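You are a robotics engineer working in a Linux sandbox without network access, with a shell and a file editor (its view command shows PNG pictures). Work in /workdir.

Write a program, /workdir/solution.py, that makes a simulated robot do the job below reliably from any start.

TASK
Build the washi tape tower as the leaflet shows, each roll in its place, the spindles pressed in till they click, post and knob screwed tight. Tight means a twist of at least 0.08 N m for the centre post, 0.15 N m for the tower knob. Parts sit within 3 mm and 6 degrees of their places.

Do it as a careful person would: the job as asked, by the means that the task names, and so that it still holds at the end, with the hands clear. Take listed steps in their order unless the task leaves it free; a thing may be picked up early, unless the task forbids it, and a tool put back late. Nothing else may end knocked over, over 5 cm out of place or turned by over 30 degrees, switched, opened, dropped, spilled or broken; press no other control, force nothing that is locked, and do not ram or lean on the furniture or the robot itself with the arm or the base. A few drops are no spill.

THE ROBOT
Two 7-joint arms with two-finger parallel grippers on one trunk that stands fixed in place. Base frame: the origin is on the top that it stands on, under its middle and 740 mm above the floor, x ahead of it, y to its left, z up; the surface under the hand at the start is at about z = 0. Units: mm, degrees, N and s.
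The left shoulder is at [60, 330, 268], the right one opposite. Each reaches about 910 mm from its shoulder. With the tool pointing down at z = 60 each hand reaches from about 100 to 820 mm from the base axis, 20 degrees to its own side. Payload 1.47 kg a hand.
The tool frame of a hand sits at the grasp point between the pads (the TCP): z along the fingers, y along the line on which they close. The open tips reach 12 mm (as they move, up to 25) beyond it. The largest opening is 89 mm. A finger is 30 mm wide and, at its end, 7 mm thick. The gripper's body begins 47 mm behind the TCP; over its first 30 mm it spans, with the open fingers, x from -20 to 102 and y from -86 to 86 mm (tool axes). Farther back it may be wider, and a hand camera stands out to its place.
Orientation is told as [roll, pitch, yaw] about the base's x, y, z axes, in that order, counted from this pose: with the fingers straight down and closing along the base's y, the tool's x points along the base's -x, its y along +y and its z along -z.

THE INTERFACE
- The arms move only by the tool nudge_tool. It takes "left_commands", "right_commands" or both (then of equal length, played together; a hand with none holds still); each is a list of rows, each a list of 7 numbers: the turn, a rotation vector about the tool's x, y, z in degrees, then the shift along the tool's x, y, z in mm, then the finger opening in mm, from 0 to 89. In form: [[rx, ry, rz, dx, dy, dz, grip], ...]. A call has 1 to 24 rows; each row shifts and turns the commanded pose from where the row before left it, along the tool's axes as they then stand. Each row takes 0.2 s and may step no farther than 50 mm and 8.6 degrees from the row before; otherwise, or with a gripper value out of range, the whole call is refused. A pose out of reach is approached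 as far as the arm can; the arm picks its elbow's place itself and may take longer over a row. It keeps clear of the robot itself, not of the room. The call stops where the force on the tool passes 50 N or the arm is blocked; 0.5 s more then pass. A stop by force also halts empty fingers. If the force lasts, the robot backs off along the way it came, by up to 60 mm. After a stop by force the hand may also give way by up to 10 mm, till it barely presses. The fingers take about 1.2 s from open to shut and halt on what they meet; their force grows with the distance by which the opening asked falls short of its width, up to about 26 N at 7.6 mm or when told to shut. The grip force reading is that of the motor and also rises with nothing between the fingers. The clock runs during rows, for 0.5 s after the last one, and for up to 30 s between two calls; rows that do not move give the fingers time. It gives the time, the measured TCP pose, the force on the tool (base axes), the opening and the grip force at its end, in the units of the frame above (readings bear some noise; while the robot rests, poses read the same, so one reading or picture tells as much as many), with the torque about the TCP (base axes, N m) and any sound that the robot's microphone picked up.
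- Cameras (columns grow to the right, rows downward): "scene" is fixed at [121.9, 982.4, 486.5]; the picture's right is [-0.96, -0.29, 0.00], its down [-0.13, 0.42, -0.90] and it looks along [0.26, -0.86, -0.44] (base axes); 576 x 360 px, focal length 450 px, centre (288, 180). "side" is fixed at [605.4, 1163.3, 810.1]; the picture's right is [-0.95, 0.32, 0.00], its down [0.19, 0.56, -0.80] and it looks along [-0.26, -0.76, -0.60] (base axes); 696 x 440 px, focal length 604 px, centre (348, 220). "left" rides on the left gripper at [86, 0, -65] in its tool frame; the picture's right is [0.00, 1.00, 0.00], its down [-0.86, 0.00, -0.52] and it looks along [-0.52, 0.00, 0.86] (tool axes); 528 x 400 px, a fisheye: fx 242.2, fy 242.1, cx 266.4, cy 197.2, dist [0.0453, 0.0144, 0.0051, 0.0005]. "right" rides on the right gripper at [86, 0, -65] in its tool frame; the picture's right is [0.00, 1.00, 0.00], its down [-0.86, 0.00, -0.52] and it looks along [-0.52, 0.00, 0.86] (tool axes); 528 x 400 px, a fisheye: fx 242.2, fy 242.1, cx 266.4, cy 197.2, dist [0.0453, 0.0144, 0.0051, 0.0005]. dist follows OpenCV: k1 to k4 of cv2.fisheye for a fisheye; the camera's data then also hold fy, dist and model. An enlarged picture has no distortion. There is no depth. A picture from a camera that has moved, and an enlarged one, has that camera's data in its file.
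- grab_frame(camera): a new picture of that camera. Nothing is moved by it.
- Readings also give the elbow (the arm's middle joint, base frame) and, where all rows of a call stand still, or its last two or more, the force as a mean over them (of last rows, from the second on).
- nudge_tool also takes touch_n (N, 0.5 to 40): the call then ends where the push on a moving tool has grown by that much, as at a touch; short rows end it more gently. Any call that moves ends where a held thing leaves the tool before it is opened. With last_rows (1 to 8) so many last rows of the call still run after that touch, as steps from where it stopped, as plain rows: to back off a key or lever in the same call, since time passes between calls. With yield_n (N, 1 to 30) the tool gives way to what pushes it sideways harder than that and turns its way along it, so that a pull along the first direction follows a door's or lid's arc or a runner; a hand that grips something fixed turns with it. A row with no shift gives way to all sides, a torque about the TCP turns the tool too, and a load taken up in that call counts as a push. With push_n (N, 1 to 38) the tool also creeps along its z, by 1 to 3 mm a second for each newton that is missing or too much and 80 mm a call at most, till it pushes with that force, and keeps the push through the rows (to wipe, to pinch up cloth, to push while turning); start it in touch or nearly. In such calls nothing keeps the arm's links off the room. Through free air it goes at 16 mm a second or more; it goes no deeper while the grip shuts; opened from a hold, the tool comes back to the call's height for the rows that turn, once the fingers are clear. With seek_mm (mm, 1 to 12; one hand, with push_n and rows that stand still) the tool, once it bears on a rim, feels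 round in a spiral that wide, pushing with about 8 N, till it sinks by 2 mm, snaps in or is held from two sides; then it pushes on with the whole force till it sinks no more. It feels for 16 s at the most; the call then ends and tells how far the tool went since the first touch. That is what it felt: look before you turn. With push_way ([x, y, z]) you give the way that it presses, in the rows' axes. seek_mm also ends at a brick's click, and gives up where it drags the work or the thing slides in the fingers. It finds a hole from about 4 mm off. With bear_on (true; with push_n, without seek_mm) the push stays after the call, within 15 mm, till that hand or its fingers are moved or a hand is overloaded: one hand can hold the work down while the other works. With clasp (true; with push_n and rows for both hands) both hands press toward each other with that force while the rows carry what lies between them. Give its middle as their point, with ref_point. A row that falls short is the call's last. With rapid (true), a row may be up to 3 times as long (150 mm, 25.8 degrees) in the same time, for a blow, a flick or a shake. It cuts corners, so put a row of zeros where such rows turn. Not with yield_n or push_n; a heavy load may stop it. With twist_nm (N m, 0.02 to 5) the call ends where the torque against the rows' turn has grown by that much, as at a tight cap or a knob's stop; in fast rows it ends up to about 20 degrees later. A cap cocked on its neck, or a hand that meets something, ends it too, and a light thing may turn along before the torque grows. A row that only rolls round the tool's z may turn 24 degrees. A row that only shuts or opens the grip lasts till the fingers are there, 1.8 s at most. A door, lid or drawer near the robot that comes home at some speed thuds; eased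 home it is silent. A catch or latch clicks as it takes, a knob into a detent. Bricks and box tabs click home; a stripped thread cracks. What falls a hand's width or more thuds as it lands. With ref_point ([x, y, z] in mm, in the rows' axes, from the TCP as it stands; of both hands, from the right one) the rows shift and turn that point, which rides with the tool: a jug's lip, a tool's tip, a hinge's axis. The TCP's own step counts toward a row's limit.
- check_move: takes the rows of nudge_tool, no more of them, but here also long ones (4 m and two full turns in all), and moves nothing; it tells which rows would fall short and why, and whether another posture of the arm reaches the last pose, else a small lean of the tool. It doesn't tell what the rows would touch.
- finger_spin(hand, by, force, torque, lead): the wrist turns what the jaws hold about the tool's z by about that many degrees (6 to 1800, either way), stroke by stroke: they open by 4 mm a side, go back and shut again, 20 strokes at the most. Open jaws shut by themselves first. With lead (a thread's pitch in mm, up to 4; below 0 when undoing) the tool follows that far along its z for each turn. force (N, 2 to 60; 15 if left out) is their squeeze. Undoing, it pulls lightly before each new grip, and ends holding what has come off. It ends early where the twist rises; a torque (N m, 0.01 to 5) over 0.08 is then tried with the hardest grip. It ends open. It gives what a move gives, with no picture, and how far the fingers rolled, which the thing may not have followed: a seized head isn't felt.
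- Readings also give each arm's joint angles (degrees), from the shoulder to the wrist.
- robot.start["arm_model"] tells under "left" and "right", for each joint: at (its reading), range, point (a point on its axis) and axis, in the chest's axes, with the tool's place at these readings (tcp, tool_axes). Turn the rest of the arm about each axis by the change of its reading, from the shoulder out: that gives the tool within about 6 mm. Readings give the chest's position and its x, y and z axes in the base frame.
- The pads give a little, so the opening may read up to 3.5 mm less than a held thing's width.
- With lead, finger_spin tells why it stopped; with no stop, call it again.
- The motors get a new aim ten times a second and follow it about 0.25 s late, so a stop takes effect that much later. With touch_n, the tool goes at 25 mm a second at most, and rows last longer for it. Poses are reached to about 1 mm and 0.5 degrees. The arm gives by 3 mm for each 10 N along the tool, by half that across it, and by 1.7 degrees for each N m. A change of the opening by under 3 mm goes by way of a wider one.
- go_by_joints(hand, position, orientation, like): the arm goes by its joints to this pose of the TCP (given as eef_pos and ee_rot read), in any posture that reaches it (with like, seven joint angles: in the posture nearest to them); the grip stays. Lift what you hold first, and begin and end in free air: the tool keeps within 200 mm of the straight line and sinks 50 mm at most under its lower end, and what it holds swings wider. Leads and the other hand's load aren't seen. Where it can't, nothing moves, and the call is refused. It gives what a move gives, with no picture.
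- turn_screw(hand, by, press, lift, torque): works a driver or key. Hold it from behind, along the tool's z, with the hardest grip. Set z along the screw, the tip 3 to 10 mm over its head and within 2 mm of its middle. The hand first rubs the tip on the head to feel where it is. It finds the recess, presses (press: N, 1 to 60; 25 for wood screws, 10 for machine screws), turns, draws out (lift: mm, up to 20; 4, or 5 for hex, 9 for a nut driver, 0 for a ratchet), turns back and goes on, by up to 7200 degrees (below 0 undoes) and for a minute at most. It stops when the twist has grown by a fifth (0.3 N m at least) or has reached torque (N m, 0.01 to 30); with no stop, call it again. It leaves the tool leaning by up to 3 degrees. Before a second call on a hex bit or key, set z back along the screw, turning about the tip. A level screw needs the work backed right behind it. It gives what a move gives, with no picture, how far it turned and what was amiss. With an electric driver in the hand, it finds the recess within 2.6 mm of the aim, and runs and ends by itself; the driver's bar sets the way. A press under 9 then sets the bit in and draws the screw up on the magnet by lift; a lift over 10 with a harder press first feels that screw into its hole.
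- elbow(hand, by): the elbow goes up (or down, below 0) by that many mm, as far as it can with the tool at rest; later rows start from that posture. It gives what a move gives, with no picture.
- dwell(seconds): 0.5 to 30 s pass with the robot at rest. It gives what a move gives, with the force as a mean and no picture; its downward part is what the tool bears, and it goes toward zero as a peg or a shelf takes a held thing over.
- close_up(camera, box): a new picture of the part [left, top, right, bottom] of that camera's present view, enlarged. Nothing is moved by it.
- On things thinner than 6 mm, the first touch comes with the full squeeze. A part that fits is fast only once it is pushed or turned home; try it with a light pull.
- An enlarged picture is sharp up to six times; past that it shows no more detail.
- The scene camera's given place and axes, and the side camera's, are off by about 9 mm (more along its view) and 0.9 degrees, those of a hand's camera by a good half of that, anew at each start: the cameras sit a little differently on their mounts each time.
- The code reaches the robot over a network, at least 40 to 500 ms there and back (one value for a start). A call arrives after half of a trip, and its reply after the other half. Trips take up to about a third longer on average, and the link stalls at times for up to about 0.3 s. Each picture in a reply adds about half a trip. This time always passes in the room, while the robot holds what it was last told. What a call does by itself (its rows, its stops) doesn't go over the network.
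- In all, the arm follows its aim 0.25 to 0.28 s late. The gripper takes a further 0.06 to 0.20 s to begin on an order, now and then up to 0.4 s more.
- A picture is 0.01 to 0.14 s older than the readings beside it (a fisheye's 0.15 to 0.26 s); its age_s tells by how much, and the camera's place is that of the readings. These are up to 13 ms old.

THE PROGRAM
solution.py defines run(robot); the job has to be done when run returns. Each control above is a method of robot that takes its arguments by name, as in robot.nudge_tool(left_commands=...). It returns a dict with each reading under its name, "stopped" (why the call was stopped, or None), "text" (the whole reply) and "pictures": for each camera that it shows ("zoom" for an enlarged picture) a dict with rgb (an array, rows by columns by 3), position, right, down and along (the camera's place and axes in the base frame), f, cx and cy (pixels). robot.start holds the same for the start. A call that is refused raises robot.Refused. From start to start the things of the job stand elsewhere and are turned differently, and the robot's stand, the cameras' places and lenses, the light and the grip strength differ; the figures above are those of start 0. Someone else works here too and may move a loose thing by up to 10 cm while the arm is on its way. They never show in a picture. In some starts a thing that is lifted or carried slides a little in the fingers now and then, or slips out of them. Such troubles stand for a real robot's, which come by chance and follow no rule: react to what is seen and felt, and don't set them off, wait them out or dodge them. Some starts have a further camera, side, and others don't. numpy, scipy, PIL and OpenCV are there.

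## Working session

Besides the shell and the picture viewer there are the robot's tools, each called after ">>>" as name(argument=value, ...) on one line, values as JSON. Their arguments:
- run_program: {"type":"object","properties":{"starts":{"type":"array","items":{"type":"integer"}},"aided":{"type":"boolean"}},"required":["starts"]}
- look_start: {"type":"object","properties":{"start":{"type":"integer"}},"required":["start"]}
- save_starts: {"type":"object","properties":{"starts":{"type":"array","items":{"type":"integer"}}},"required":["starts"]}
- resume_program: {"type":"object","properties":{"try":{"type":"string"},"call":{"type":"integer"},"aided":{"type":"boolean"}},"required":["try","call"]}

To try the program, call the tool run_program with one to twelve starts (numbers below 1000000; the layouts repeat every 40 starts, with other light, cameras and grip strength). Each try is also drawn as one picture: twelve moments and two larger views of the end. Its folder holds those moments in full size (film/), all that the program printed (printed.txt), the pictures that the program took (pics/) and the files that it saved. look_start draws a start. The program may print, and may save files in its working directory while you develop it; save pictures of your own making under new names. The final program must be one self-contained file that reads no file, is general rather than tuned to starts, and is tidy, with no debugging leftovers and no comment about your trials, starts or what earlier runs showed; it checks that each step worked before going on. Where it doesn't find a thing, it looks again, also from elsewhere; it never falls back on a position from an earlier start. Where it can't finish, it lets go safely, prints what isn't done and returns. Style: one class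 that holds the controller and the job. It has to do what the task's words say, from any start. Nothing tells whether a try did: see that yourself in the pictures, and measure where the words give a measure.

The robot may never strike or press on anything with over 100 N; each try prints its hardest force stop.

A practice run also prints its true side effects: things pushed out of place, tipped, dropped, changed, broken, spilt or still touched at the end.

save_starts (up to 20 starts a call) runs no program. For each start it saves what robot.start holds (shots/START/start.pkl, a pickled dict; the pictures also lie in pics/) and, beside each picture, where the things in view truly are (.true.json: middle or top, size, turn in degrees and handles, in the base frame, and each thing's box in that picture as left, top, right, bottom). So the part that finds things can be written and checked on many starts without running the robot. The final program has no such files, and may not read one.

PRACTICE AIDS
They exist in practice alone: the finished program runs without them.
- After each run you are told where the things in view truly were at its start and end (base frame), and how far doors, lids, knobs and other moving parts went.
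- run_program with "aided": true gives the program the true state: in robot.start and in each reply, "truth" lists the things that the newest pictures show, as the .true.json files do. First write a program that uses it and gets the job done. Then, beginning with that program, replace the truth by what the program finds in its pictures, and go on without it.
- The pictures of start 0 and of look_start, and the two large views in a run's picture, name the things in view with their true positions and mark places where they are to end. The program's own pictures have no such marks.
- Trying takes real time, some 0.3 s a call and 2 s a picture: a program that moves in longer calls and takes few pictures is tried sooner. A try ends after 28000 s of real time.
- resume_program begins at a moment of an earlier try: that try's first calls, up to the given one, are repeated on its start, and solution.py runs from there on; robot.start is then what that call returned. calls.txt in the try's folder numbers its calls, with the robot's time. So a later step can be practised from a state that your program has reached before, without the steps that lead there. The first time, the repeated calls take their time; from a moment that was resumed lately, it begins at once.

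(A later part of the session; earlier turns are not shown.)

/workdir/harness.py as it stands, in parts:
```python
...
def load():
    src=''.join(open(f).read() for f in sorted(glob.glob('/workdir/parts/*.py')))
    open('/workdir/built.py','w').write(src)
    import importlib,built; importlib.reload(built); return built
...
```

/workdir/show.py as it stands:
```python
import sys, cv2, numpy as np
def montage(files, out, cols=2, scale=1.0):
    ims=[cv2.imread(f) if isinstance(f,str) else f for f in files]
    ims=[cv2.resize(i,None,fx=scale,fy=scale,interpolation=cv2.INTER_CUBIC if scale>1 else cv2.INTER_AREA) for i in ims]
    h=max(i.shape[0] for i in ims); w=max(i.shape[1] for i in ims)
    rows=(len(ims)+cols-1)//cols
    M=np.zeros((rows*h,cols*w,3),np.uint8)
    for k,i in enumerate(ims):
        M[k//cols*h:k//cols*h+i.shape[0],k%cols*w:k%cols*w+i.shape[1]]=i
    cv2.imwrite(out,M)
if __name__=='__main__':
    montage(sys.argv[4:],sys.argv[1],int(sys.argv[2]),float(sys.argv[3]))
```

```bash
cd /workdir; cat exp2.py; cat harness.py; cat stats.py; ls runs; ls runs/*017* | head -30
```

```text
class Experiment(TowerBuilder):
    def note(self, reply):
        if reply.get("heard"): self.log("HEARD", reply["heard"], [l for l in reply["text"].splitlines() if "heard" in l])
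        return super().note(reply)

    def screw(self, part):
        tare = self.reach_for(part, 140.0); hand = part.hand
        z = self.pose(hand)[0][2]
        roll = lambda: self.wrist_angles(hand, *self.pose(hand))[1]
        def regrip(z, to=140.0):
            self.follow(hand, [(self.pose(hand)[0], self.arms[hand].aim[1])], rest=0)
            self.set_grip(hand, part.width + 9.0)
            self.spin(hand, self.wrist_angles(hand, *self.arms[hand].aim)[1] - to, rest=0)
            self.shift(hand, (z - self.pose(hand)[0][2]) * UP, rest=3)
            tare = self.force(hand)
            self.set_grip(hand, 0.0)
            self.follow(hand, [], rest=3)
            return tare
        total = 0
        for stroke in range(5 if part.kind == "post" else 7):
            self.press(hand, tare, 6.0)
            stopped = self.spin(hand, 270.0 if part.kind == "post" else 290.0, rest=0, twist_nm=0.055)
            total += 140 - roll()
            self.log("stroke", total, self.pose(hand)[0], self.force(hand) - tare, bool(stopped))
            z -= 0.78
            tare = regrip(z)
        self.press(hand, tare, 6.0)
        stopped = self.spin(hand, 140.0, spin=4.0, rest=0, twist_nm=0.05)
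        total += 140 - roll()
        self.log("slow", total, self.pose(hand)[0], self.force(hand) - tare, bool(stopped))
        z -= 0.3
        def test(limit, speed, load, sign=1, far=20.0):
            nonlocal tare
            if abs(self.pose(hand)[0][2] - z) > 1.5 or abs(roll()) > 130: tare = regrip(z, 60.0)
            self.press(hand, tare, load)
            before = roll()
            stopped = self.spin(hand, sign * far, spin=speed, rest=0, twist_nm=limit)
            self.log("tight", part.kind, "limit", limit, "speed", speed, "turned", before - roll(), bool(stopped), "M", self.state[hand + "_moment"][2], "F", self.force(hand) - tare, self.pose(hand)[0], self.twist(hand, 3))
            return stopped
        for limit in (0.08, 0.12, 0.15, 0.18, 0.22, 0.26, 0.32, 0.4):
            if not test(limit, 1.0, 8.0) and not test(limit, 1.0, 8.0):
                break
        for limit in (0.12, 0.18, 0.24):
            test(limit, 0.3, 8.0, far=6.0)
        for limit in (0.18, 0.24, 0.32):
            test(limit, 5.0, 8.0, far=20.0)
        if part.kind == "knob":
            for limit in (0.06, 0.09, 0.12, 0.15, 0.18, 0.22):
                if not test(limit, 0.5, 8.0, -1, 10.0):
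                    break
        part.fast = True
        self.press(hand, tare, 0.0)
        self.base.pos = self.at_height(self.pose(hand)[0], 0.0)

    def click(self, part, tare):
        super().click(part, tare)
        if part.ring == "red" and self.base.pos[1] < 50:
            self.press(part.hand, tare, 0.0)
            for k in range(8):
                self.shift(part.hand, 1.5 * UP, rest=3)
                self.log("LIFT", self.pose(part.hand)[0], self.force(part.hand) - tare, self.state[part.hand + "_moment"])
            self.shift(part.hand, -12 * UP, step=1.0, rest=3)
            self.press(part.hand, tare, 7.0)


def run(robot):
    builder = Experiment(Counter(robot))
    builder.park("right"); builder.park("left"); builder.survey()
    for part in builder.parts:
        if "roll" not in part.kind:
            builder.fit(part)
import pickle,glob,json,numpy as np,cv2,time,types,sys
from types import SimpleNamespace
from show import montage
def load():
    src=''.join(open(f).read() for f in sorted(glob.glob('/workdir/parts/*.py')))
    open('/workdir/built.py','w').write(src)
    import importlib,built; importlib.reload(built); return built
S=load()
def builder(n=0):
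    return S.TowerBuilder(SimpleNamespace(start=pickle.load(open(f'/workdir/shots/{n if n<28 else 0}/start.pkl','rb'))))
def toview(b,p,hand='left',gap=88.8):
    v=b.view(p.get('hand',hand),p); v.tag=p['tag']; v.gap=gap
    if 'rot' in p:
        from lib0 import rmat
        v.tool=(np.array(p['tcp']),rmat(p['rot']))
    else: v.tool=p['tcp']
    return v
def truth(n):
    T={}
    for f in glob.glob(f'/workdir/shots/{n}/pics/*.true.json'):
        for t in json.load(open(f))['things']: T[(t['name'],tuple(t['centre']))]=t
    return list(T.values())
def draw(b,v,things,others=(),k=1,col=(0,255,255)):
    im=cv2.resize(v.rgb[...,::-1],None,fx=k,fy=k,interpolation=cv2.INTER_CUBIC)
    if things:
        P,_=b.outline(v,things,others)
        for u in b.project(v,P): cv2.circle(im,tuple(np.rint((u+.5)*k-.5).astype(int).tolist()),0 if k==1 else 1,col,-1)
    return im
def survey(run,n):
    b=builder(n); V,base,mount=pickle.load(open(f'/workdir/runs/{run}_start{n}/views.pkl','rb')); b.arms['left'].mount=mount; b.base=base
    return b,V,truth(n)
SURV=[('014',19),('015',0),('015',1),('015',7),('015',24)]
def kept(run):
    f=open(f'/workdir/runs/{run}/kept.pkl','rb'); out=[]
    while True:
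        try: k=pickle.load(f)
        except EOFError: break
        for v in k['views']:
            if v.rgb.ndim<3: v.rgb=cv2.imdecode(v.rgb,1)
        out.append(k)
    return out
def restore(k,n=0):
    import copy
    b=builder(n); k=copy.deepcopy({a:c for a,c in k.items() if a!='views'})
    b.base,b.parts,b.sockets,b.fixtures=k['base'],k['parts'],k['sockets'],k['fixtures']
    for h in b.arms: b.arms[h].mount=k['mount'][h]
    b.log=lambda *a:None; b.keep=lambda *a:None
    return b
import sys,re,glob
for f in sys.argv[1:]:
    out=[];cur=None;n=0
    for l in open(f):
        w=l.split()
        if w[1]=='plan': cur=w[2][:5]+':'+l.split(' lean')[0].split()[-1][0]+l.split('lean ')[1].split('.')[0]; n=0
        if w[1]=='contact': n+=1
        if w[1]=='seated' and not cur.startswith(tuple('brown green red: cream teal orang black blue yello purpl pink'.split())): out.append(f'{cur}={n}')
        if w[1]=='TROUBLE': out.append(f'!{n}')
    print(f.split('/')[1],' '.join(out))
003_start0
004_start0
005_start0
006_start0
007_start0
008_start0
009_start0
010_start0
011_start0
012_start1
012_start2
012_start4
012_start6
013_start0
013_start1
013_start14
013_start19
013_start24
013_start6
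013_start7
013_start9
014_start19
015_start0
015_start1
015_start14
015_start24
015_start6
015_start7
016_start0
017_start0
017_start2
017_start3
017_start4
018_start2
019_start2
019_start3
runs/017_start0:
calls.txt
film
film.png
kept.pkl
log.txt
pics
printed.txt
solution.py
states.pkl

runs/017_start2:
calls.txt
film
film.png
kept.pkl
log.txt
pics
printed.txt
solution.py
states.pkl

runs/017_start3:
calls.txt
film
film.png
kept.pkl
log.txt
pics
printed.txt
```

```bash
cd /workdir; grep -n "plan knob" -A400 runs/019_start2/log.txt | cut -c1-200 | head -170
```

```text
279:683 plan knob left lean 0.000 heading -45.000 21.331
280-689 pick knob [419.89 172.91 0.01] [-1.61 1.71 0.01] q 0.521
281-697 gripped 27.600 28.300 [0.42 0.00 36.11]
282-704      try [-1.27 0.26 -0.01] [-0.02 -0.00 -0.00] 0.556
283-704      try [-0.66 0.30 -0.62] [-0.08 -0.19 -0.00] 0.557
284-704      try [-0.50 0.32 -0.75] [-0.09 -0.11 -0.00] 0.565
285-704   tower [416.14 409.56 0.21] [-0.24 0.18 0.01] 114.930 q 0.675
286-707       [-0.29 0.24 8.91] [0.00 0.00 0.00]
287-708       [-0.29 0.44 8.21] [-0.26 -0.09 0.74]
288-710       [0.01 0.64 6.01] [-0.50 -0.07 -0.02]
289-711       [-0.39 -0.46 4.71] [-0.31 -0.03 0.20]
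290-713       [0.61 -0.56 3.21] [-0.53 -0.29 0.35]
291-714       [0.45 -0.20 2.91] [-1.05 -1.25 4.48]
292-714   tower [416.37 409.58 0.21] [0.23 0.02 0.00] 114.890 q 0.655
293-714      try [0.03 0.18 -0.01] [-0.03 0.05 -0.00] 0.547
294-714      try [3.18 0.17 -1.78] [-0.07 3.33 0.00] 0.563
295-714      try [0.68 0.15 -0.38] [-0.02 0.96 -0.00] 0.563
296-714 contact [0.28 -0.38 8.70] 9.000
297-717       [-1.18 0.20 5.92] [-0.18 0.25 0.37]
298-719       [0.12 0.40 3.92] [-0.09 -0.20 0.15]
299-720       [0.12 -0.10 3.32] [-0.79 0.62 2.76]
300-720   tower [416.38 409.61 0.22] [0.01 0.03 0.01] 114.878 q 0.660
301-720      try [0.25 -0.02 -0.00] [-0.04 -0.09 0.00] 0.547
302-720      try [3.01 -0.07 -1.44] [-0.08 3.35 -0.00] 0.567
303-720      try [3.00 -0.07 -1.43] [-0.08 3.34 -0.00] 0.566
304-720 contact [0.36 -0.06 9.10] 9.000
305-724       [-0.74 0.24 5.82] [-0.51 -0.02 0.42]
306-725       [-0.54 0.14 5.02] [-0.13 -0.22 0.17]
307-727       [0.46 -0.26 3.22] [-0.51 0.08 0.24]
308-728       [0.32 0.05 2.92] [-0.23 -0.98 3.31]
309-728   tower [416.38 409.67 0.18] [-0.00 0.07 -0.04] 114.872 q 0.658
310-728      try [-0.24 -0.34 -0.01] [0.00 0.12 0.00] 0.546
311-728      try [2.85 -0.36 -1.67] [-0.10 3.43 0.00] 0.558
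312-728      try [2.96 -0.36 -1.75] [-0.09 3.55 0.00] 0.559
313-728 contact [0.04 0.29 8.75] 9.000
314-731       [-1.31 0.31 5.02] [-0.06 -0.04 0.28]
315-733       [-1.31 0.31 5.02] [-0.37 -0.28 0.08]
316-734       [0.19 0.11 3.02] [-0.93 0.12 2.15]
317-736       [0.49 0.11 3.02] [-1.55 -0.60 5.44]
318-736   tower [416.38 409.54 0.28] [0.00 -0.14 0.10] 114.873 q 0.662
319-736      try [-0.16 0.18 -0.00] [0.03 0.13 0.00] 0.531
320-736      try [2.99 0.15 -1.78] [-0.10 3.25 0.00] 0.559
321-736      try [0.29 0.16 -0.35] [0.02 0.18 -0.00] 0.536
322-736 contact [0.55 0.61 8.75] 9.000
323-739       [0.33 1.36 5.83] [-0.29 -0.05 0.13]
324-741       [-0.47 -0.64 4.63] [-0.33 -0.26 0.02]
325-742       [-0.33 0.25 2.83] [-0.65 -0.26 1.28]
326-744       [-0.19 0.14 2.43] [-3.86 0.19 5.25]
327-744   tower [416.25 409.68 0.19] [-0.13 0.14 -0.09] 114.876 q 0.663
328-744      try [0.03 -0.22 -0.00] [-0.02 0.08 0.00] 0.562
329-744      try [2.85 -0.21 -1.54] [-0.13 2.87 -0.00] 0.570
330-744      try [2.90 -0.21 -1.58] [-0.12 2.90 -0.00] 0.573
331-744 contact [-0.56 -0.13 8.24] 9.000
332-747       [-1.34 -0.11 5.63] [-0.37 -0.20 0.43]
333-748       [-0.24 -0.31 3.53] [-0.45 0.18 0.29]
334-750       [-0.34 -0.01 3.03] [-0.09 -0.41 2.20]
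335-752       [-0.04 0.09 2.93] [-2.68 -1.01 7.25]
336-752   tower [416.62 409.76 0.26] [0.37 0.08 0.07] 114.886 q 0.644
337-752      try [-0.05 -0.04 -0.01] [-0.01 0.03 -0.00] 0.541
338-752      try [2.90 -0.05 -1.75] [-0.12 2.56 -0.00] 0.552
339-752      try [2.98 -0.05 -1.84] [-0.12 2.53 -0.00] 0.552
340-752 contact [0.13 0.04 8.68] 9.000
341-755       [-1.48 0.68 5.84] [-0.34 -0.14 -0.12]
342-756       [0.62 -0.12 4.54] [-0.19 -0.14 0.15]
343-758       [-0.58 0.28 3.34] [-0.35 -0.13 0.22]
344-759       [-0.39 -0.25 2.94] [0.05 0.91 2.11]
345-761       [-0.77 -0.75 0.25] [-3.07 -1.70 2.76]
346-761      press [416.60 409.50 132.30] [-3.07 -1.70 2.76] 
347-762      press [416.60 409.60 132.20] [-2.95 -1.17 2.82] 
348-764      press [416.10 409.50 132.00] [-2.51 -0.94 2.25] 
349-764      press [416.10 409.50 132.00] [-2.51 -0.94 2.25] 
350-766      press [416.30 409.60 133.40] [-0.48 0.38 -1.44] 
351-767      press [416.30 409.80 132.10] [-0.56 -0.07 0.34] 
352-767 seated [-1.37 -0.06 5.78] 
353-771 checkpoint 466
354-778   tower [417.24 409.15 0.28] [0.62 -0.61 0.02] 115.206 q 0.656
355-778 inspect knob [0.40 0.01 7.78] q 0.487
356-785 gripped 28.000 28.000 [0.73 -0.00 43.33]
357-786      press [418.40 409.30 133.60] [-0.15 -0.02 0.29] 
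358-788      press [418.60 409.40 133.60] [-0.74 -0.30 2.72] 
359-790      press [418.60 409.70 133.60] [-1.39 -1.68 7.03] 
360-793 stroke 290.409 [418.20 410.40 132.70] [-1.25 -0.87 6.46] False
361-804      press [416.70 410.80 133.20] [-1.07 -1.54 -0.11] 
362-806      press [416.80 410.70 133.10] [-3.02 -2.19 4.71] 
363-809 stroke 580.512 [417.30 410.70 132.60] [-3.65 -1.39 4.51] False
364-820      press [417.20 410.70 133.00] [1.84 1.98 2.39] 
365-822      press [417.40 410.80 133.00] [-0.40 0.61 5.74] 
366-825 stroke 870.558 [417.00 411.20 132.20] [2.56 -1.88 1.68] False
367-836      press [416.50 411.40 131.40] [-0.19 -0.32 0.19] 
368-838      press [416.50 411.40 131.40] [-1.48 -0.69 2.64] 
369-839      press [416.50 411.50 131.30] [-2.27 -1.62 6.89] 
370-843 stroke 1160.674 [416.30 411.00 130.40] [-0.60 -0.99 3.51] False
371-854      press [415.20 411.20 130.20] [1.31 1.73 0.90] 
372-855      press [415.40 411.50 129.90] [-1.35 0.09 6.12] 
373-859 stroke 1450.979 [414.90 412.90 129.70] [-0.86 2.40 1.07] False
374-870      press [414.10 413.30 130.90] [1.36 2.02 1.58] 
375-872      press [414.50 413.90 130.70] [-0.03 2.26 4.74] 
376-875 stroke 1740.933 [414.10 412.80 129.80] [2.16 0.06 4.04] False
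377-886      press [412.90 413.30 129.70] [0.32 0.72 -0.27] 
378-888      press [413.00 413.40 129.70] [-2.19 -0.40 4.98] 
379-892 stroke 2030.948 [413.10 413.30 128.90] [-1.81 0.93 2.39] False
380-902      press [411.20 414.10 128.40] [0.35 1.34 0.23] 
381-904      press [411.40 414.30 128.20] [-1.88 0.75 5.04] 
382-912 slow 2170.530 [413.70 413.50 127.70] [2.98 -2.08 3.22] False
383-912      press [413.70 413.50 127.70] [2.98 -2.08 3.22] 
384-914      press [413.90 413.50 127.60] [-1.37 -0.92 6.69] 
385-923 tight knob limit 0.080 speed 1.000 turned 11.660 True M 0.000 F [-1.32 0.62 0.92] [413.80 413.00 127.60] 0.020
386-923      press [413.80 413.00 127.60] [-1.10 -0.57 0.29] 
387-924      press [413.90 413.00 127.60] [-3.06 -1.03 4.53] 
388-926      press [414.00 413.00 127.60] [-3.42 0.74 6.25] 
389-934 tight knob limit 0.120 speed 1.000 turned 5.611 True M -0.020 F [-0.72 -0.38 0.32] [413.90 413.00 127.60] -0.003
390-934      press [413.80 413.00 127.60] [-0.29 -0.13 0.26] 
391-935      press [413.90 413.00 127.60] [-2.22 -1.14 4.63] 
392-936      press [413.90 413.00 127.60] [-2.15 -1.46 6.18] 
393-944 tight knob limit 0.150 speed 1.000 turned 6.752 True M -0.030 F [0.18 -0.18 0.32] [413.70 413.00 127.60] 0.000
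394-944      press [413.70 413.00 127.60] [-0.61 -0.03 -0.02] 
395-946      press [413.60 413.00 127.60] [-0.36 -1.53 3.52] 
396-947      press [413.80 413.10 127.50] [-4.97 -1.38 9.67] 
397-949      press [413.80 413.10 127.50] [-2.35 -1.81 6.29] 
398-956 tight knob limit 0.180 speed 1.000 turned 4.706 True M -0.050 F [-1.52 -0.08 0.52] [413.70 413.00 127.50] -0.017
399-956      press [413.70 413.00 127.50] [-1.52 -0.21 -0.11] 
400-957      press [413.80 413.10 127.50] [-3.18 -1.09 4.59] 
401-959      press [413.90 413.10 127.50] [-4.47 -0.76 7.06] 
402-964 tight knob limit 0.220 speed 1.000 turned 0.861 True M -0.010 F [-0.72 0.82 -0.28] [413.80 413.20 127.50] 0.003
403-964      press [413.80 413.20 127.50] [-0.88 0.07 0.13] 
404-965      press [414.00 413.40 127.50] [-3.98 -2.41 5.62] 
405-967      press [413.90 413.40 127.50] [-2.06 -1.85 5.91] 
406-968      press [414.00 413.40 127.50] [-2.40 -1.73 6.19] 
407-975 tight knob limit 0.260 speed 1.000 turned 3.888 True M 0.130 F [-1.52 -0.48 0.22] [413.60 413.20 127.50] 0.060
408-975      press [413.60 413.20 127.50] [-1.03 0.09 -0.23] 
409-976      press [413.70 413.20 127.50] [-2.87 -0.77 4.89] 
410-978      press [413.70 413.10 127.50] [-2.04 1.02 3.99] 
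411-980      press [413.70 413.20 127.50] [-3.39 -1.89 8.21] 
412-990 tight knob limit 0.320 speed 1.000 turned 19.599 False M 0.220 F [0.48 -0.28 3.12] [413.90 413.30 125.40] 0.093
413-999      press [414.30 413.30 127.60] [-1.85 0.71 0.52] 
414-1001      press [414.30 413.40 127.40] [-3.47 0.02 4.89] 
415-1002      press [414.40 413.60 127.30] [-4.54 -0.51 6.84] 
416-1014 tight knob limit 0.320 speed 1.000 turned 19.218 False M 0.220 F [0.59 -0.23 4.06] [413.70 412.40 125.90] 0.103
417-1022      press [414.10 413.10 128.90] [1.87 -0.62 0.41] 
418-1024      press [414.50 413.10 128.80] [-2.33 -0.76 5.77] 
419-1025      press [414.50 413.00 128.80] [-1.51 0.48 7.03] 
420-1030 tight knob limit 0.120 speed 0.300 turned 0.007 True M 0.010 F [1.43 -0.21 0.67] [414.30 413.00 128.80] 0.020
421-1030      press [414.40 413.00 128.80] [-0.67 0.09 -0.10] 
422-1032      press [414.40 413.00 128.80] [-2.71 -0.75 4.35] 
423-1033      press [414.40 413.10 128.80] [-1.78 -1.85 6.12] 
424-1038 tight knob limit 0.180 speed 0.300 turned 0.101 True M 0.050 F [-0.57 0.09 -0.13] [414.40 413.10 128.80] 0.010
425-1038      press [414.40 413.10 128.80] [0.18 0.02 0.28] 
426-1040      press [414.40 413.00 128.80] [-2.21 0.85 6.22] 
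427-1047 tight knob limit 0.240 speed 0.300 turned 1.741 True M 0.040 F [0.03 -0.21 -0.43] [414.50 412.70 128.80] 0.033
428-1047      press [414.50 412.70 128.80] [0.32 -0.03 -0.25] 
429-1048      press [414.60 412.80 128.80] [-1.02 -0.67 2.44] 
430-1050      press [414.70 412.80 128.80] [-3.71 -1.28 7.23] 
431-1055 tight knob limit 0.180 speed 5.000 turned 1.290 True M 0.010 F [-0.97 0.09 0.27] [414.80 413.10 128.70] -0.003
432-1055      press [414.80 413.10 128.70] [-0.04 0.17 -0.14] 
433-1056      press [414.80 413.10 128.70] [-2.59 -0.80 4.69] 
434-1058      press [414.90 413.20 128.70] [-3.51 -1.32 7.08] 
435-1063 tight knob limit 0.240 speed 5.000 turned 6.393 True M -0.050 F [-0.77 -0.51 0.47] [415.70 414.40 128.40] -0.027
436-1063      press [415.80 414.40 128.40] [-0.88 -0.70 -0.08] 
437-1064      press [415.90 414.50 128.40] [-2.71 -1.42 4.69] 
438-1066      press [415.90 414.50 128.40] [-3.44 -1.57 6.75] 
439-1072 tight knob limit 0.320 speed 5.000 turned 19.394 False M 0.210 F [-0.17 -0.71 3.97] [416.60 414.00 127.20] 0.090
440-1072      press [416.60 414.00 127.20] [-0.03 0.13 2.91] 
441-1074      press [416.70 414.00 127.20] [-2.22 -0.53 7.53] 
442-1074 HEARD pop ['heard: pop']
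443-1079 tight knob limit 0.060 speed 0.500 turned -0.137 True M 0.040 F [-0.87 0.99 0.87] [416.70 414.20 127.20] 0.027
444-1079      press [416.80 414.10 127.20] [-0.92 0.15 0.10] pop
445-1080      press [416.90 414.20 127.20] [-2.85 -0.70 4.71] pop
446-1082      press [416.90 414.10 127.20] [-4.05 0.97 8.36] pop
447-1087 tight knob limit 0.090 speed 0.500 turned -0.137 True M 0.030 F [-0.87 -0.11 -0.13] [416.90 414.10 127.20] 0.010
448-1087      press [416.90 414.10 127.20] [-0.44 -0.16 -0.13] pop
```

```bash
cd /workdir; grep -n "plan knob" -A130 runs/019_start3/log.txt | cut -c1-160 | head -130
```

```text
289:798 plan knob right lean 0.000 heading 15.000 21.827
290-805 pick knob [498.85 -255.29 -0.00] [-1.43 1.16 -0.00] q 0.564
291-814 gripped 27.800 27.300 [0.51 -0.00 35.60]
292-820      try [-0.44 -0.63 -0.01] [-0.01 -0.20 -0.00] 0.562
293-820      try [0.82 -0.58 -0.80] [-0.05 0.09 -0.00] 0.555
294-820      try [0.70 -0.59 -0.73] [-0.05 0.04 -0.00] 0.563
295-820   tower [383.47 8.52 -0.07] [0.10 1.23 -0.11] -5.298 q 0.669
296-823       [1.09 -0.19 8.61] [0.00 0.00 0.00]
297-825       [0.09 0.21 6.81] [0.19 -0.03 -0.35]
298-826       [-0.01 0.21 5.61] [0.12 0.20 -0.03]
299-828       [-0.21 -0.79 3.51] [-0.35 0.01 -0.39]
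300-830       [0.24 0.35 2.91] [-0.15 0.37 0.87]
301-832       [0.29 0.41 2.91] [-0.85 -0.66 4.53]
302-832   tower [383.57 8.89 -0.12] [0.11 0.36 -0.05] -5.242 q 0.667
303-832      try [0.31 0.08 0.01] [0.01 -0.30 0.00] 0.553
304-832      try [3.38 0.21 -1.65] [0.02 1.31 -0.00] 0.539
305-832      try [0.79 0.08 -0.04] [-0.02 1.08 0.00] 0.544
306-832 contact [0.48 0.18 9.02] 9.000
307-835       [0.38 -0.22 5.90] [-0.17 0.03 -0.01]
308-837       [0.18 -0.22 4.80] [-0.01 0.18 -0.18]
309-839       [0.23 0.02 3.00] [0.19 0.21 0.40]
310-840       [0.07 0.17 3.00] [0.37 -0.72 4.19]
311-840   tower [383.40 8.57 -0.03] [-0.17 -0.31 0.08] -5.237 q 0.689
312-840      try [-0.33 -0.01 0.01] [0.02 -0.05 0.00] 0.555
313-840      try [0.32 -0.04 -0.10] [0.01 1.64 -0.00] 0.563
314-840      try [0.26 -0.05 -0.08] [0.02 1.56 -0.00] 0.565
315-840 contact [-0.02 0.28 9.03] 9.000
316-844       [0.17 -0.28 6.00] [-0.15 0.25 -0.22]
317-846       [-0.73 0.02 4.30] [-0.25 0.28 -0.32]
318-848       [0.37 -0.28 2.80] [0.10 0.00 1.02]
319-849       [0.47 -0.08 2.80] [-0.82 -1.07 4.87]
320-849   tower [383.45 8.62 -0.06] [0.05 0.05 -0.03] -5.221 q 0.668
321-849      try [-0.16 0.18 0.00] [0.00 -0.31 -0.00] 0.540
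322-849      try [0.99 0.14 -0.46] [0.01 1.59 -0.00] 0.538
323-849      try [1.19 0.17 -0.54] [0.02 1.89 -0.00] 0.538
324-849 contact [0.41 -0.37 8.86] 9.000
325-853       [-0.52 -0.59 5.70] [0.05 0.11 0.15]
326-855       [0.52 -0.84 3.59] [-0.23 0.23 -0.26]
327-856       [-0.38 -0.74 2.79] [0.07 0.00 0.67]
328-858       [-0.09 0.07 2.89] [-1.40 -2.16 5.25]
329-858   tower [383.49 8.57 0.02] [0.03 -0.05 0.08] -5.271 q 0.671
330-858      try [-0.12 -0.02 0.00] [-0.02 -0.27 0.00] 0.563
331-858      try [1.23 -0.10 -0.49] [-0.01 2.01 -0.00] 0.555
332-858      try [1.41 -0.13 -0.55] [-0.00 2.30 0.00] 0.554
333-858 contact [-0.04 0.62 8.87] 9.000
334-862       [0.05 0.26 5.59] [0.00 0.29 -0.12]
335-864       [0.35 -0.54 4.29] [-0.31 0.00 -0.17]
336-865       [0.15 0.46 3.09] [0.11 0.32 -0.19]
337-867       [0.36 0.55 3.09] [-0.91 -0.33 4.11]
338-867   tower [383.58 8.78 -0.00] [0.10 0.21 -0.02] -5.247 q 0.661
339-867      try [0.10 0.14 0.01] [-0.01 -0.12 0.00] 0.550
340-867      try [1.36 0.09 -0.32] [0.00 2.53 0.00] 0.554
341-867      try [1.34 0.07 -0.30] [0.02 2.52 0.00] 0.554
342-867 contact [-0.06 -0.06 9.09] 9.000
343-870       [0.23 -0.54 5.99] [-0.18 0.18 0.18]
344-872       [-0.57 -0.24 4.59] [-0.26 0.02 -0.18]
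345-874       [-0.37 -0.24 3.39] [-0.12 0.43 -0.21]
346-876       [-0.07 -0.04 2.99] [-0.68 -0.62 3.32]
347-876   tower [383.58 8.67 0.09] [-0.01 -0.11 0.09] -5.245 q 0.682
348-876      try [-0.26 -0.25 0.00] [-0.02 -0.16 -0.00] 0.571
349-876      try [-0.56 -0.26 0.16] [-0.02 -0.41 -0.00] 0.571
350-876      try [1.21 -0.32 -0.50] [-0.00 2.46 -0.00] 0.548
351-876 contact [0.17 0.09 8.89] 9.000
352-879       [0.66 -0.06 5.68] [-0.21 0.39 -0.07]
353-881       [0.66 0.04 4.38] [0.01 0.05 -0.02]
354-883       [-0.44 0.34 2.88] [-0.39 0.35 1.07]
355-884       [-0.33 0.23 2.88] [-0.51 0.61 3.79]
356-884   tower [383.55 8.82 -0.03] [-0.03 0.15 -0.12] -5.226 q 0.668
357-884      try [-0.03 0.15 0.01] [-0.02 -0.11 0.00] 0.541
358-884      try [3.74 0.17 -2.00] [-0.02 2.17 -0.00] 0.540
359-884      try [3.83 0.17 -2.03] [-0.02 2.30 -0.00] 0.541
360-884 contact [-0.71 0.29 8.90] 9.000
361-888       [-0.80 1.48 5.57] [-0.20 0.44 -0.24]
362-890       [0.10 -0.62 4.47] [-0.06 0.25 -0.04]
363-891       [0.20 -0.92 3.37] [-0.30 0.10 -0.13]
364-893       [0.34 0.22 2.87] [-0.81 -0.88 3.35]
365-893   tower [383.64 8.85 -0.04] [0.09 0.03 -0.02] -5.258 q 0.668
366-893      try [0.08 -0.08 0.00] [-0.01 -0.14 -0.00] 0.569
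367-893      try [1.53 -0.15 -0.45] [0.00 2.42 0.00] 0.569
368-893      try [1.61 -0.14 -0.47] [0.00 2.55 0.00] 0.570
369-893 contact [0.45 -0.27 8.91] 9.000
370-897       [-0.90 -0.97 5.68] [-0.39 -0.01 -0.10]
371-899       [0.10 -0.97 4.58] [-0.21 0.02 -0.40]
372-900       [0.40 -0.17 3.38] [-0.13 0.33 0.00]
373-902       [0.70 0.13 3.08] [-1.25 -0.72 3.63]
374-902   tower [383.73 8.90 -0.14] [0.09 0.06 -0.10] -5.236 q 0.670
375-902      try [0.22 -0.15 0.01] [-0.03 0.09 0.00] 0.549
376-902      try [1.07 -0.22 -0.11] [-0.06 1.97 -0.00] 0.545
377-902      try [-0.29 -0.20 0.43] [-0.03 0.02 -0.00] 0.556
378-902 contact [1.03 1.37 9.21] 9.000
379-906       [0.02 0.01 6.77] [-0.17 0.15 -0.07]
380-907       [0.22 0.21 4.37] [0.21 0.24 -0.14]
381-909       [0.22 0.11 3.47] [0.07 0.47 0.06]
382-911       [0.66 0.05 2.67] [-0.84 0.58 3.05]
383-911   tower [383.78 8.66 -0.01] [0.06 -0.25 0.13] -5.250 q 0.673
384-911      try [-0.51 0.27 -0.00] [-0.02 -0.04 0.00] 0.558
385-911      try [1.15 0.14 -0.67] [0.02 2.50 0.00] 0.560
386-911      try [10.51 -0.49 -10.59] [-0.05 -14.62 0.01] 0.395
387-911 contact [-0.50 -0.88 8.67] 9.000
388-914       [-1.15 -0.82 5.46] [0.16 0.19 0.13]
389-916       [-0.75 0.28 4.46] [-0.29 0.34 -0.15]
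390-918       [0.35 0.18 2.76] [-0.40 -0.33 1.45]
391-920       [0.55 0.38 2.76] [-0.90 -0.94 4.80]
392-920   tower [383.69 8.73 -0.10] [-0.09 0.08 -0.09] -5.239 q 0.675
393-920      try [0.02 0.20 0.00] [-0.04 -0.06 0.00] 0.561
394-920      try [1.22 0.21 -0.52] [-0.03 1.05 -0.00] 0.556
395-920      try [1.33 0.21 -0.54] [-0.05 1.32 -0.00] 0.554
396-920 contact [1.89 0.16 8.86] 9.000
397-923       [0.78 -0.89 5.16] [-0.09 -0.08 -0.36]
398-925       [-0.52 -0.79 3.56] [-0.36 0.09 -0.01]
399-927       [0.03 0.55 2.96] [-0.39 0.46 2.14]
400-928       [0.08 0.39 2.96] [-0.38 1.47 4.55]
401-928   tower [383.47 8.69 0.00] [-0.22 -0.04 0.10] -5.255 q 0.681
402-928      try [0.08 -0.40 0.01] [-0.05 -0.07 0.00] 0.557
403-928      try [1.48 -0.45 -0.37] [-0.06 2.57 0.00] 0.546
404-928      try [0.40 -0.38 -0.09] [-0.07 0.27 -0.00] 0.542
405-928 contact [-0.79 1.44 8.95] 9.000
406-932       [-0.72 0.91 5.65] [-0.15 0.77 -0.22]
407-934       [-0.22 -0.39 4.15] [-0.04 -0.08 -0.18]
408-935       [-0.02 -0.09 2.95] [-0.06 0.15 -0.15]
409-937       [0.28 0.21 2.95] [-1.25 -1.24 4.65]
410-937   tower [383.70 8.87 -0.08] [0.23 0.18 -0.08] -5.259 q 0.657
411-937      try [0.15 0.30 0.01] [-0.02 -0.03 -0.00] 0.554
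412-937      try [3.82 0.33 -1.81] [-0.01 2.48 -0.00] 0.564
413-937      try [1.53 0.19 -0.37] [-0.02 2.45 0.00] 0.557
414-937 contact [0.69 -1.15 9.02] 9.000
415-940       [-0.95 -2.20 5.95] [-0.09 0.36 -0.16]
416-942       [-0.15 -0.60 3.85] [-0.30 0.18 -0.29]
417-944       [-0.05 -0.40 3.05] [-0.41 0.11 0.00]
418-946       [0.39 -0.05 2.85] [-1.51 -1.05 4.48]
```

```bash
cd /workdir; python3 -c "
import json
t=json.load(open('shots/3/pics/000_left.true.json'))
print(str(t)[:1500])
"; grep -n "plan knob" -A40 runs/017_start0/log.txt | cut -c1-160 | head -40; cat runs/019_start3/printed.txt | tail -20
```

```text
{'time_s': 0.0, 'things': [{'name': 'tape tower base', 'centre': [386.0, 15.0, 13.0], 'size': [148.0, 148.0, 25.0], 'yaw': -90.0, 'tilt': 0, 'foot_top_z': [0.0, 25.0], 'box': [81, 85, 164, 176]}, {'name': 'three-armed plate', 'centre': [170.0, -176.0, 5.0], 'size': [119.0, 103.0, 9.0], 'yaw': -7.0, 'tilt': 0, 'foot_top_z': [0.0, 9.0], 'box': [-19, -20, 63, 82]}, {'name': 'maple washi roll', 'centre': [387.0, 376.0, 8.0], 'size': [42.0, 42.0, 15.0], 'yaw': 16.0, 'tilt': 0, 'foot_top_z': [0.0, 15.0], 'box': [318, 115, 346, 144]}, {'name': 'striped washi roll', 'centre': [182.0, 104.0, 8.0], 'size': [42.0, 42.0, 15.0], 'yaw': 74.0, 'tilt': 0, 'foot_top_z': [0.0, 15.0], 'box': [131, -17, 171, 21]}, {'name': 'daisy washi roll', 'centre': [304.0, 391.0, 8.0], 'size': [42.0, 42.0, 15.0], 'yaw': -93.0, 'tilt': 0, 'foot_top_z': [0.0, 15.0], 'box': [330, 63, 363, 93]}, {'name': 'spotted washi roll', 'centre': [368.0, -120.0, 8.0], 'size': [42.0, 42.0, 15.0], 'yaw': -68.0, 'tilt': 0, 'foot_top_z': [0.0, 15.0], 'box': [51, 118, 76, 144]}, {'name': 'fern washi roll', 'centre': [420.0, 132.0, 8.0], 'size': [42.0, 42.0, 15.0], 'yaw': 69.0, 'tilt': 0, 'foot_top_z': [0.0, 15.0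], 'box': [170, 136, 197, 163]}, {'name': 'striped washi roll', 'centre': [364.0, 201.0, 8.0], 'size': [42.0, 42.0, 15.0], 'yaw': -72.0, 'tilt': 0, 'foot_top_z': [0.0, 15.0], 'box': [207, 99, 235, 129]}, {'name': 'starry washi roll', 'centre': [500.0, 80.0, 8.0], 'size': [42.0, 42.0, 15.0], 'yaw': -95.0, 'tilt': 0, 'foot
370:1310 plan knob left lean 0.000 heading -45.000 21.870
371-1318 pick knob [433.95 -102.63 -0.01] [-1.21 0.85 -0.01] q 0.580
372-1328 gripped 27.800 25.700 [-0.92 0.00 36.40]
373-1334      try [-0.53 0.17 -0.01] [0.02 -0.01 0.00] 0.509
374-1334      try [0.52 0.18 -0.51] [0.07 1.78 0.00] 0.536
375-1334      try [0.60 0.18 -0.54] [0.05 1.88 -0.00] 0.533
376-1334   tower [360.83 109.23 0.03] [-0.02 0.12 0.01] 5.599 q 0.681
377-1337       [-0.28 -0.72 10.11] [0.00 0.00 0.00]
378-1339       [-0.48 0.18 9.01] [0.25 -0.44 0.02]
379-1341       [0.32 0.98 6.71] [0.39 -0.70 -0.35]
380-1342       [0.82 -0.32 5.61] [0.24 -0.27 0.11]
381-1344       [-0.08 -0.62 3.71] [0.16 -0.48 0.05]
382-1346       [-0.38 0.28 2.71] [0.17 -0.48 -0.17]
383-1348       [-0.53 0.82 0.51] [-0.32 0.34 1.37]
384-1350       [-0.18 0.36 0.11] [-2.37 1.78 0.62]
385-1350      press [361.80 108.60 132.50] [-2.37 1.78 0.62] 
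386-1352      press [361.80 108.60 132.40] [-1.85 1.57 0.34] 
387-1354      press [361.80 108.10 132.50] [-2.56 2.98 2.96] 
388-1356      press [361.80 108.50 132.30] [-1.80 1.84 2.10] 
389-1356      press [361.80 108.50 132.30] [-1.80 1.84 2.10] 
390-1357      press [361.90 108.50 132.20] [-1.69 1.83 1.75] 
391-1359      press [361.50 108.50 132.30] [1.82 1.20 -0.18] 
392-1361      press [361.50 108.90 132.00] [0.92 1.03 -0.08] 
393-1361 seated [-0.33 0.54 5.58] 
394-1365 checkpoint 667
395-1375   tower [361.03 109.05 0.09] [0.20 -0.18 0.06] 5.599 q 0.705
396-1375 inspect knob [0.16 -0.16 6.48] q 0.480
397-1383 gripped 27.700 25.500 [0.48 -0.00 42.81]
398-1384      press [361.90 109.00 132.90] [0.60 0.25 0.41] 
399-1386      press [361.80 108.90 132.90] [0.62 1.38 4.69] 
400-1388      press [362.10 108.90 132.90] [-2.47 1.60 8.10] 
401-1392 stroke 0 [362.10 108.80 131.60] [2.07 2.33 3.37] -140.056 False 
402-1401      press [361.90 109.10 130.50] [-0.23 0.33 0.22] 
403-1403      press [362.00 109.10 130.50] [-2.14 0.70 5.32] 
404-1407 stroke 1 [361.80 108.80 129.70] [-0.94 0.54 3.02] -140.068 False 
405-1417      press [361.80 108.60 128.80] [1.13 0.34 0.18] 
406-1419      press [361.90 108.60 128.70] [-0.84 1.18 5.38] 
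407-1423 stroke 2 [362.40 108.70 127.90] [0.63 2.57 3.09] -140.403 False 
408-1433      press [362.10 109.20 127.20] [-0.72 0.01 0.24] 
409-1435      press [362.20 109.10 127.10] [-3.35 0.94 5.51] 
knob: it does not go in
knob: the left arm was stopped: stopped in row 1 (left hand): the held thing left the tool; the commanded pose is now the measured one
knob: it does not go in
knob: it is not where it was seen
knob: it does not go in
knob: it is not where it was seen
knob: it does not go in
knob: the left arm was stopped: stopped in row 8 (left hand): the held thing left the tool; the commanded pose is now the measured one
knob: the base is not where it was seen
Traceback (most recent call last):
  File "solution.py", line 1520, in run
    builder.fit(part)
    ~~~~~~~~~~~^^^^^^
  File "solution.py", line 1374, in fit
    raise LookupError("it could not be fitted")
LookupError: it could not be fitted
```

```bash
cd /workdir; grep -E "stroke|slow|tight|HEARD|inspect centre|tower" runs/019_start2/log.txt | cut -c1-170 | head -32; echo;  grep -E "stroke|slow|tight|HEARD|inspect centre" runs/019_start3/log.txt | cut -c1-170 | head -24; grep -E "stroke|tighten|HEARD" runs/017_start2/log.txt | cut -c1-150
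```

```text
162   tower [424.11 411.31 0.06] [-0.39 0.07 0.06] 9.071 q 0.728
202   tower [424.49 409.73 0.37] [0.38 -1.58 0.31] 9.526 q 0.692
202 inspect centre post [0.17 -0.05 4.30] q 0.577
215 stroke 270.199 [425.60 409.60 77.30] [-2.61 -0.94 5.49] False
231 stroke 540.578 [424.40 409.60 77.20] [-1.11 -1.59 5.38] False
254 stroke 811.018 [422.80 409.60 75.70] [-3.10 0.37 6.15] False
273 stroke 1081.051 [421.20 408.60 75.10] [-3.24 -0.48 7.37] False
290 stroke 1351.254 [420.70 407.90 73.80] [-0.70 -1.83 3.02] False
307 slow 1425.142 [420.10 407.70 74.10] [-0.19 -0.92 0.95] True
316 tight post limit 0.080 speed 1.000 turned 2.697 True M 0.010 F [-1.79 -0.52 0.35] [420.30 407.70 73.80] -0.020
328 tight post limit 0.120 speed 1.000 turned 7.251 True M 0.000 F [-1.19 -0.62 1.75] [420.30 408.10 73.60] 0.013
342 tight post limit 0.150 speed 1.000 turned 19.702 False M 0.170 F [1.01 -1.92 6.55] [421.10 407.40 73.80] 0.127
351 tight post limit 0.150 speed 1.000 turned 19.681 False M 0.110 F [0.41 -0.32 6.65] [421.70 407.10 73.60] 0.080
363 tight post limit 0.120 speed 0.300 turned 6.232 False M 0.050 F [3.01 -3.62 4.65] [421.80 407.00 73.50] 0.013
376 tight post limit 0.180 speed 0.300 turned 5.678 True M 0.030 F [-0.39 0.18 0.55] [422.20 406.70 73.40] -0.013
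390 tight post limit 0.240 speed 0.300 turned 5.936 False M 0.150 F [-3.59 -1.42 11.25] [423.30 406.50 73.20] 0.127
397 tight post limit 0.180 speed 5.000 turned 19.683 False M 0.200 F [2.61 -1.32 6.95] [424.30 405.70 73.00] 0.160
403 tight post limit 0.240 speed 5.000 turned 19.467 False M 0.120 F [0.81 -4.32 5.65] [423.40 404.00 72.70] 0.117
410 tight post limit 0.320 speed 5.000 turned 20.048 False M 0.180 F [-3.69 -4.82 8.65] [421.80 404.80 71.80] 0.107
417   tower [417.34 408.55 -0.01] [-3.76 4.05 -0.01] 9.767 q 0.206
425   tower [414.56 410.72 0.10] [-0.00 0.04 0.10] 114.496 q 0.715
425 inspect centre post [0.05 0.26 0.31] q 0.583
456   tower [414.14 411.19 0.14] [-0.42 0.47 0.04] 114.481 q 0.642
467   tower [413.92 411.37 -0.02] [-0.22 0.18 -0.16] 114.506 q 0.631
482 HEARD snap ['heard: snap']
491   tower [415.02 410.75 0.11] [1.10 -0.62 0.13] 115.054 q 0.637
512   tower [414.86 410.55 0.28] [-0.16 -0.20 0.17] 114.979 q 0.660
532 HEARD snap ['heard: snap']
539   tower [415.61 410.94 0.27] [0.75 0.39 -0.01] 114.927 q 0.633
563   tower [416.05 411.25 0.23] [0.44 0.31 -0.04] 115.015 q 0.612
575   tower [415.94 411.36 0.53] [-0.10 0.11 0.30] 114.985 q 0.608
583   tower [415.93 411.58 0.45] [-0.02 0.22 -0.08] 114.979 q 0.608

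196 inspect centre post [0.19 -0.35 3.61] q 0.642
211 stroke 270.348 [386.80 11.50 75.60] [2.23 -1.36 2.28] False
231 stroke 540.092 [386.60 11.20 75.60] [-2.08 -0.56 4.65] False
250 stroke 810.096 [387.00 11.40 73.50] [-2.60 3.74 5.78] False
267 stroke 1080.265 [387.00 11.00 73.70] [-3.31 2.33 6.01] False
288 stroke 1350.465 [387.10 11.00 72.80] [-1.58 0.81 5.89] False
307 slow 1426.702 [386.90 11.10 72.30] [0.16 0.03 0.55] True
317 tight post limit 0.080 speed 1.000 turned 3.177 True M -0.010 F [-0.74 0.63 -0.05] [387.00 11.20 72.30] -0.033
329 tight post limit 0.120 speed 1.000 turned 9.667 True M -0.070 F [-0.34 0.83 0.25] [387.20 11.10 72.30] -0.050
342 tight post limit 0.150 speed 1.000 turned 14.074 True M -0.080 F [-0.44 -0.37 0.85] [387.90 10.90 72.20] -0.037
356 tight post limit 0.180 speed 1.000 turned 19.141 False M 0.110 F [0.46 -1.17 5.75] [389.30 9.90 72.10] 0.120
369 tight post limit 0.180 speed 1.000 turned 20.399 False M 0.060 F [-2.04 0.93 7.65] [388.80 8.90 71.30] 0.067
379 tight post limit 0.120 speed 0.300 turned 4.350 True M 0.000 F [-0.14 0.23 1.25] [388.50 8.90 71.20] 0.017
390 tight post limit 0.180 speed 0.300 turned 1.753 True M -0.030 F [-0.34 -0.17 0.25] [388.70 8.60 71.10] -0.010
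404 tight post limit 0.240 speed 0.300 turned 5.685 False M 0.120 F [-1.14 0.33 6.05] [389.20 7.90 71.10] 0.073
413 tight post limit 0.180 speed 5.000 turned 20.035 False M 0.080 F [-2.54 1.63 6.55] [387.70 7.70 70.20] 0.093
432 tight post limit 0.240 speed 5.000 turned 19.920 False M 0.120 F [0.44 -1.59 2.98] [388.50 7.30 71.80] 0.067
440 tight post limit 0.320 speed 5.000 turned 19.800 False M 0.010 F [1.84 -3.49 5.88] [389.90 5.90 71.40] -0.003
453 inspect centre post [-0.25 0.03 -0.11] q 0.675
501 HEARD snap ['heard: snap']
568 HEARD snap ['heard: snap']
666 HEARD snap ['heard: snap']
1980 stroke 290.065 [383.50 5.50 131.60] [-1.73 -0.77 1.21] False
1999 stroke 579.847 [384.60 5.50 130.10] [1.01 0.56 2.13] False
219 stroke 0 [425.40 409.70 75.70] [-4.49 -2.64 5.16] -139.797 False 
237 stroke 1 [424.70 413.00 73.60] [-3.03 0.48 4.79] -140.953 False 
253 stroke 2 [425.60 415.70 71.50] [-2.90 0.34 5.77] -140.292 False 
268 stroke 3 [424.90 417.50 69.50] [-2.72 -0.87 5.12] -140.818 False 
284 stroke 4 [424.30 419.30 66.80] [-1.54 -3.26 4.66] -140.847 False 
299 stroke 5 [425.00 422.10 64.70] [-0.06 -0.54 1.39] 110.777 True 
314    tighten 0.082 [0.16 -1.99 3.85] [425.80 421.80 65.00] 
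322    tighten 0.108 [-1.17 -2.48 6.51] [425.90 421.60 64.90] 
331    tighten 0.116 [0.69 -1.75 3.46] [425.50 422.20 64.90] 
340    tighten 0.072 [0.21 -2.04 4.41] [424.80 422.80 64.80] 
348    tighten 0.102 [-1.71 0.56 5.62] [424.60 423.10 64.70] 
356    tighten 0.084 [-0.80 -1.98 5.40] [424.80 422.30 64.60] 
364    tighten 0.048 [-1.65 -1.97 4.09] [425.00 422.60 64.40] 
372    tighten 0.140 [-1.23 -1.73 5.57] [424.70 422.40 64.30] 
380    tighten 0.028 [-2.55 -1.44 4.41] [424.90 422.40 63.90] 
380 stroke 6 [424.90 422.40 63.90] [-2.55 -1.44 4.41] 58.503 False 
1184 stroke 0 [423.50 423.30 132.40] [-1.99 1.39 5.00] -139.560 False 
1200 stroke 1 [423.10 423.50 130.50] [1.40 2.77 3.28] -139.971 False 
1216 stroke 2 [422.90 422.60 128.90] [-1.99 -1.03 4.80] -139.836 False 
1233 stroke 3 [422.80 422.40 127.40] [-0.84 -0.65 4.63] -140.104 False 
1249 stroke 4 [422.50 422.80 126.50] [-2.05 -3.34 6.70] -140.175 False 
1262 stroke 5 [422.80 422.70 125.20] [-1.31 -1.25 3.03] -139.955 False 
1278 stroke 6 [423.50 423.40 123.90] [-1.69 -0.64 4.92] -139.941 False 
1296 stroke 7 [421.70 422.80 122.90] [-0.77 0.24 0.64] -58.418 True pop
1315    tighten 0.056 [-2.62 -0.06 6.55] [423.00 422.30 122.40] pop
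1323    tighten 0.066 [-0.86 -0.94 5.90] [422.80 422.20 122.40] pop
1331    tighten 0.100 [0.11 -0.48 3.90] [422.40 422.30 122.30] pop
1341    tighten 0.096 [-0.91 -0.33 5.99] [423.20 423.20 121.70] pop
1349    tighten 0.088 [-1.55 -0.49 4.28] [423.00 423.20 121.30] pop
1358    tighten 0.102 [-0.47 -0.97 5.60] [422.80 423.40 121.00] pop
1367    tighten 0.102 [-1.71 -0.08 4.20] [423.40 422.90 120.40] pop
1376    tighten 0.086 [-0.31 0.10 5.57] [422.90 423.00 119.40] pop
1384    tighten 0.108 [-2.09 0.32 6.57] [423.00 423.20 119.20] pop
1392    tighten 0.102 [-0.13 0.74 5.90] [422.50 422.30 119.00] pop
1392 stroke 8 [422.50 422.30 119.00] [-0.13 0.74 5.90] 50.262 False pop
1403 stroke 9 [423.30 423.30 118.80] [-0.66 -1.79 -0.45] 138.903 True pop
1422    tighten 0.110 [-1.19 0.10 4.23] [423.60 424.00 118.60] pop
1431    tighten 0.088 [-0.23 0.76 5.59] [424.30 423.70 118.00] pop
1439    tighten 0.084 [-0.61 -0.63 6.46] [424.10 423.70 117.60] pop
1447    tighten 0.108 [0.34 -0.38 3.50] [423.60 423.20 117.10] pop
1457    tighten 0.112 [0.71 -0.65 4.04] [423.30 423.80 116.80] pop
1466    tighten 0.086 [-1.19 -1.61 6.50] [423.40 423.60 115.80] pop
1474    tighten 0.136 [-0.22 -0.42 5.55] [423.50 424.00 115.40] pop
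1482    tighten 0.220 [-2.66 -1.90 8.24] [423.90 423.60 115.20] pop
1490    tighten 0.160 [-0.54 -2.16 6.06] [423.40 423.00 115.10] pop
1498    tighten 0.248 [-2.30 -1.34 8.95] [423.10 423.20 115.10] pop
1498 stroke 10 [423.10 423.20 115.10] [-2.30 -1.34 8.95] 50.306 False pop
```

```bash
cd /workdir; sed -n 1,12p runs/019_start2/calls.txt | cut -c1-260; grep -n -i "twist" runs/019_start2/calls.txt | sed -n '1,3p;8,12p' | cut -c1-420
```

```text
1 2.1 s nudge_tool
2 5.7 s go_by_joints
3 7.3 s nudge_tool
4 10.0 s go_by_joints
5 11.1 s nudge_tool
6 11.3 s check_move
7 16.9 s nudge_tool
8 19.6 s nudge_tool
9 20.7 s nudge_tool
10 20.9 s grab_frame
11 25.0 s close_up
12 25.4 s check_move
```

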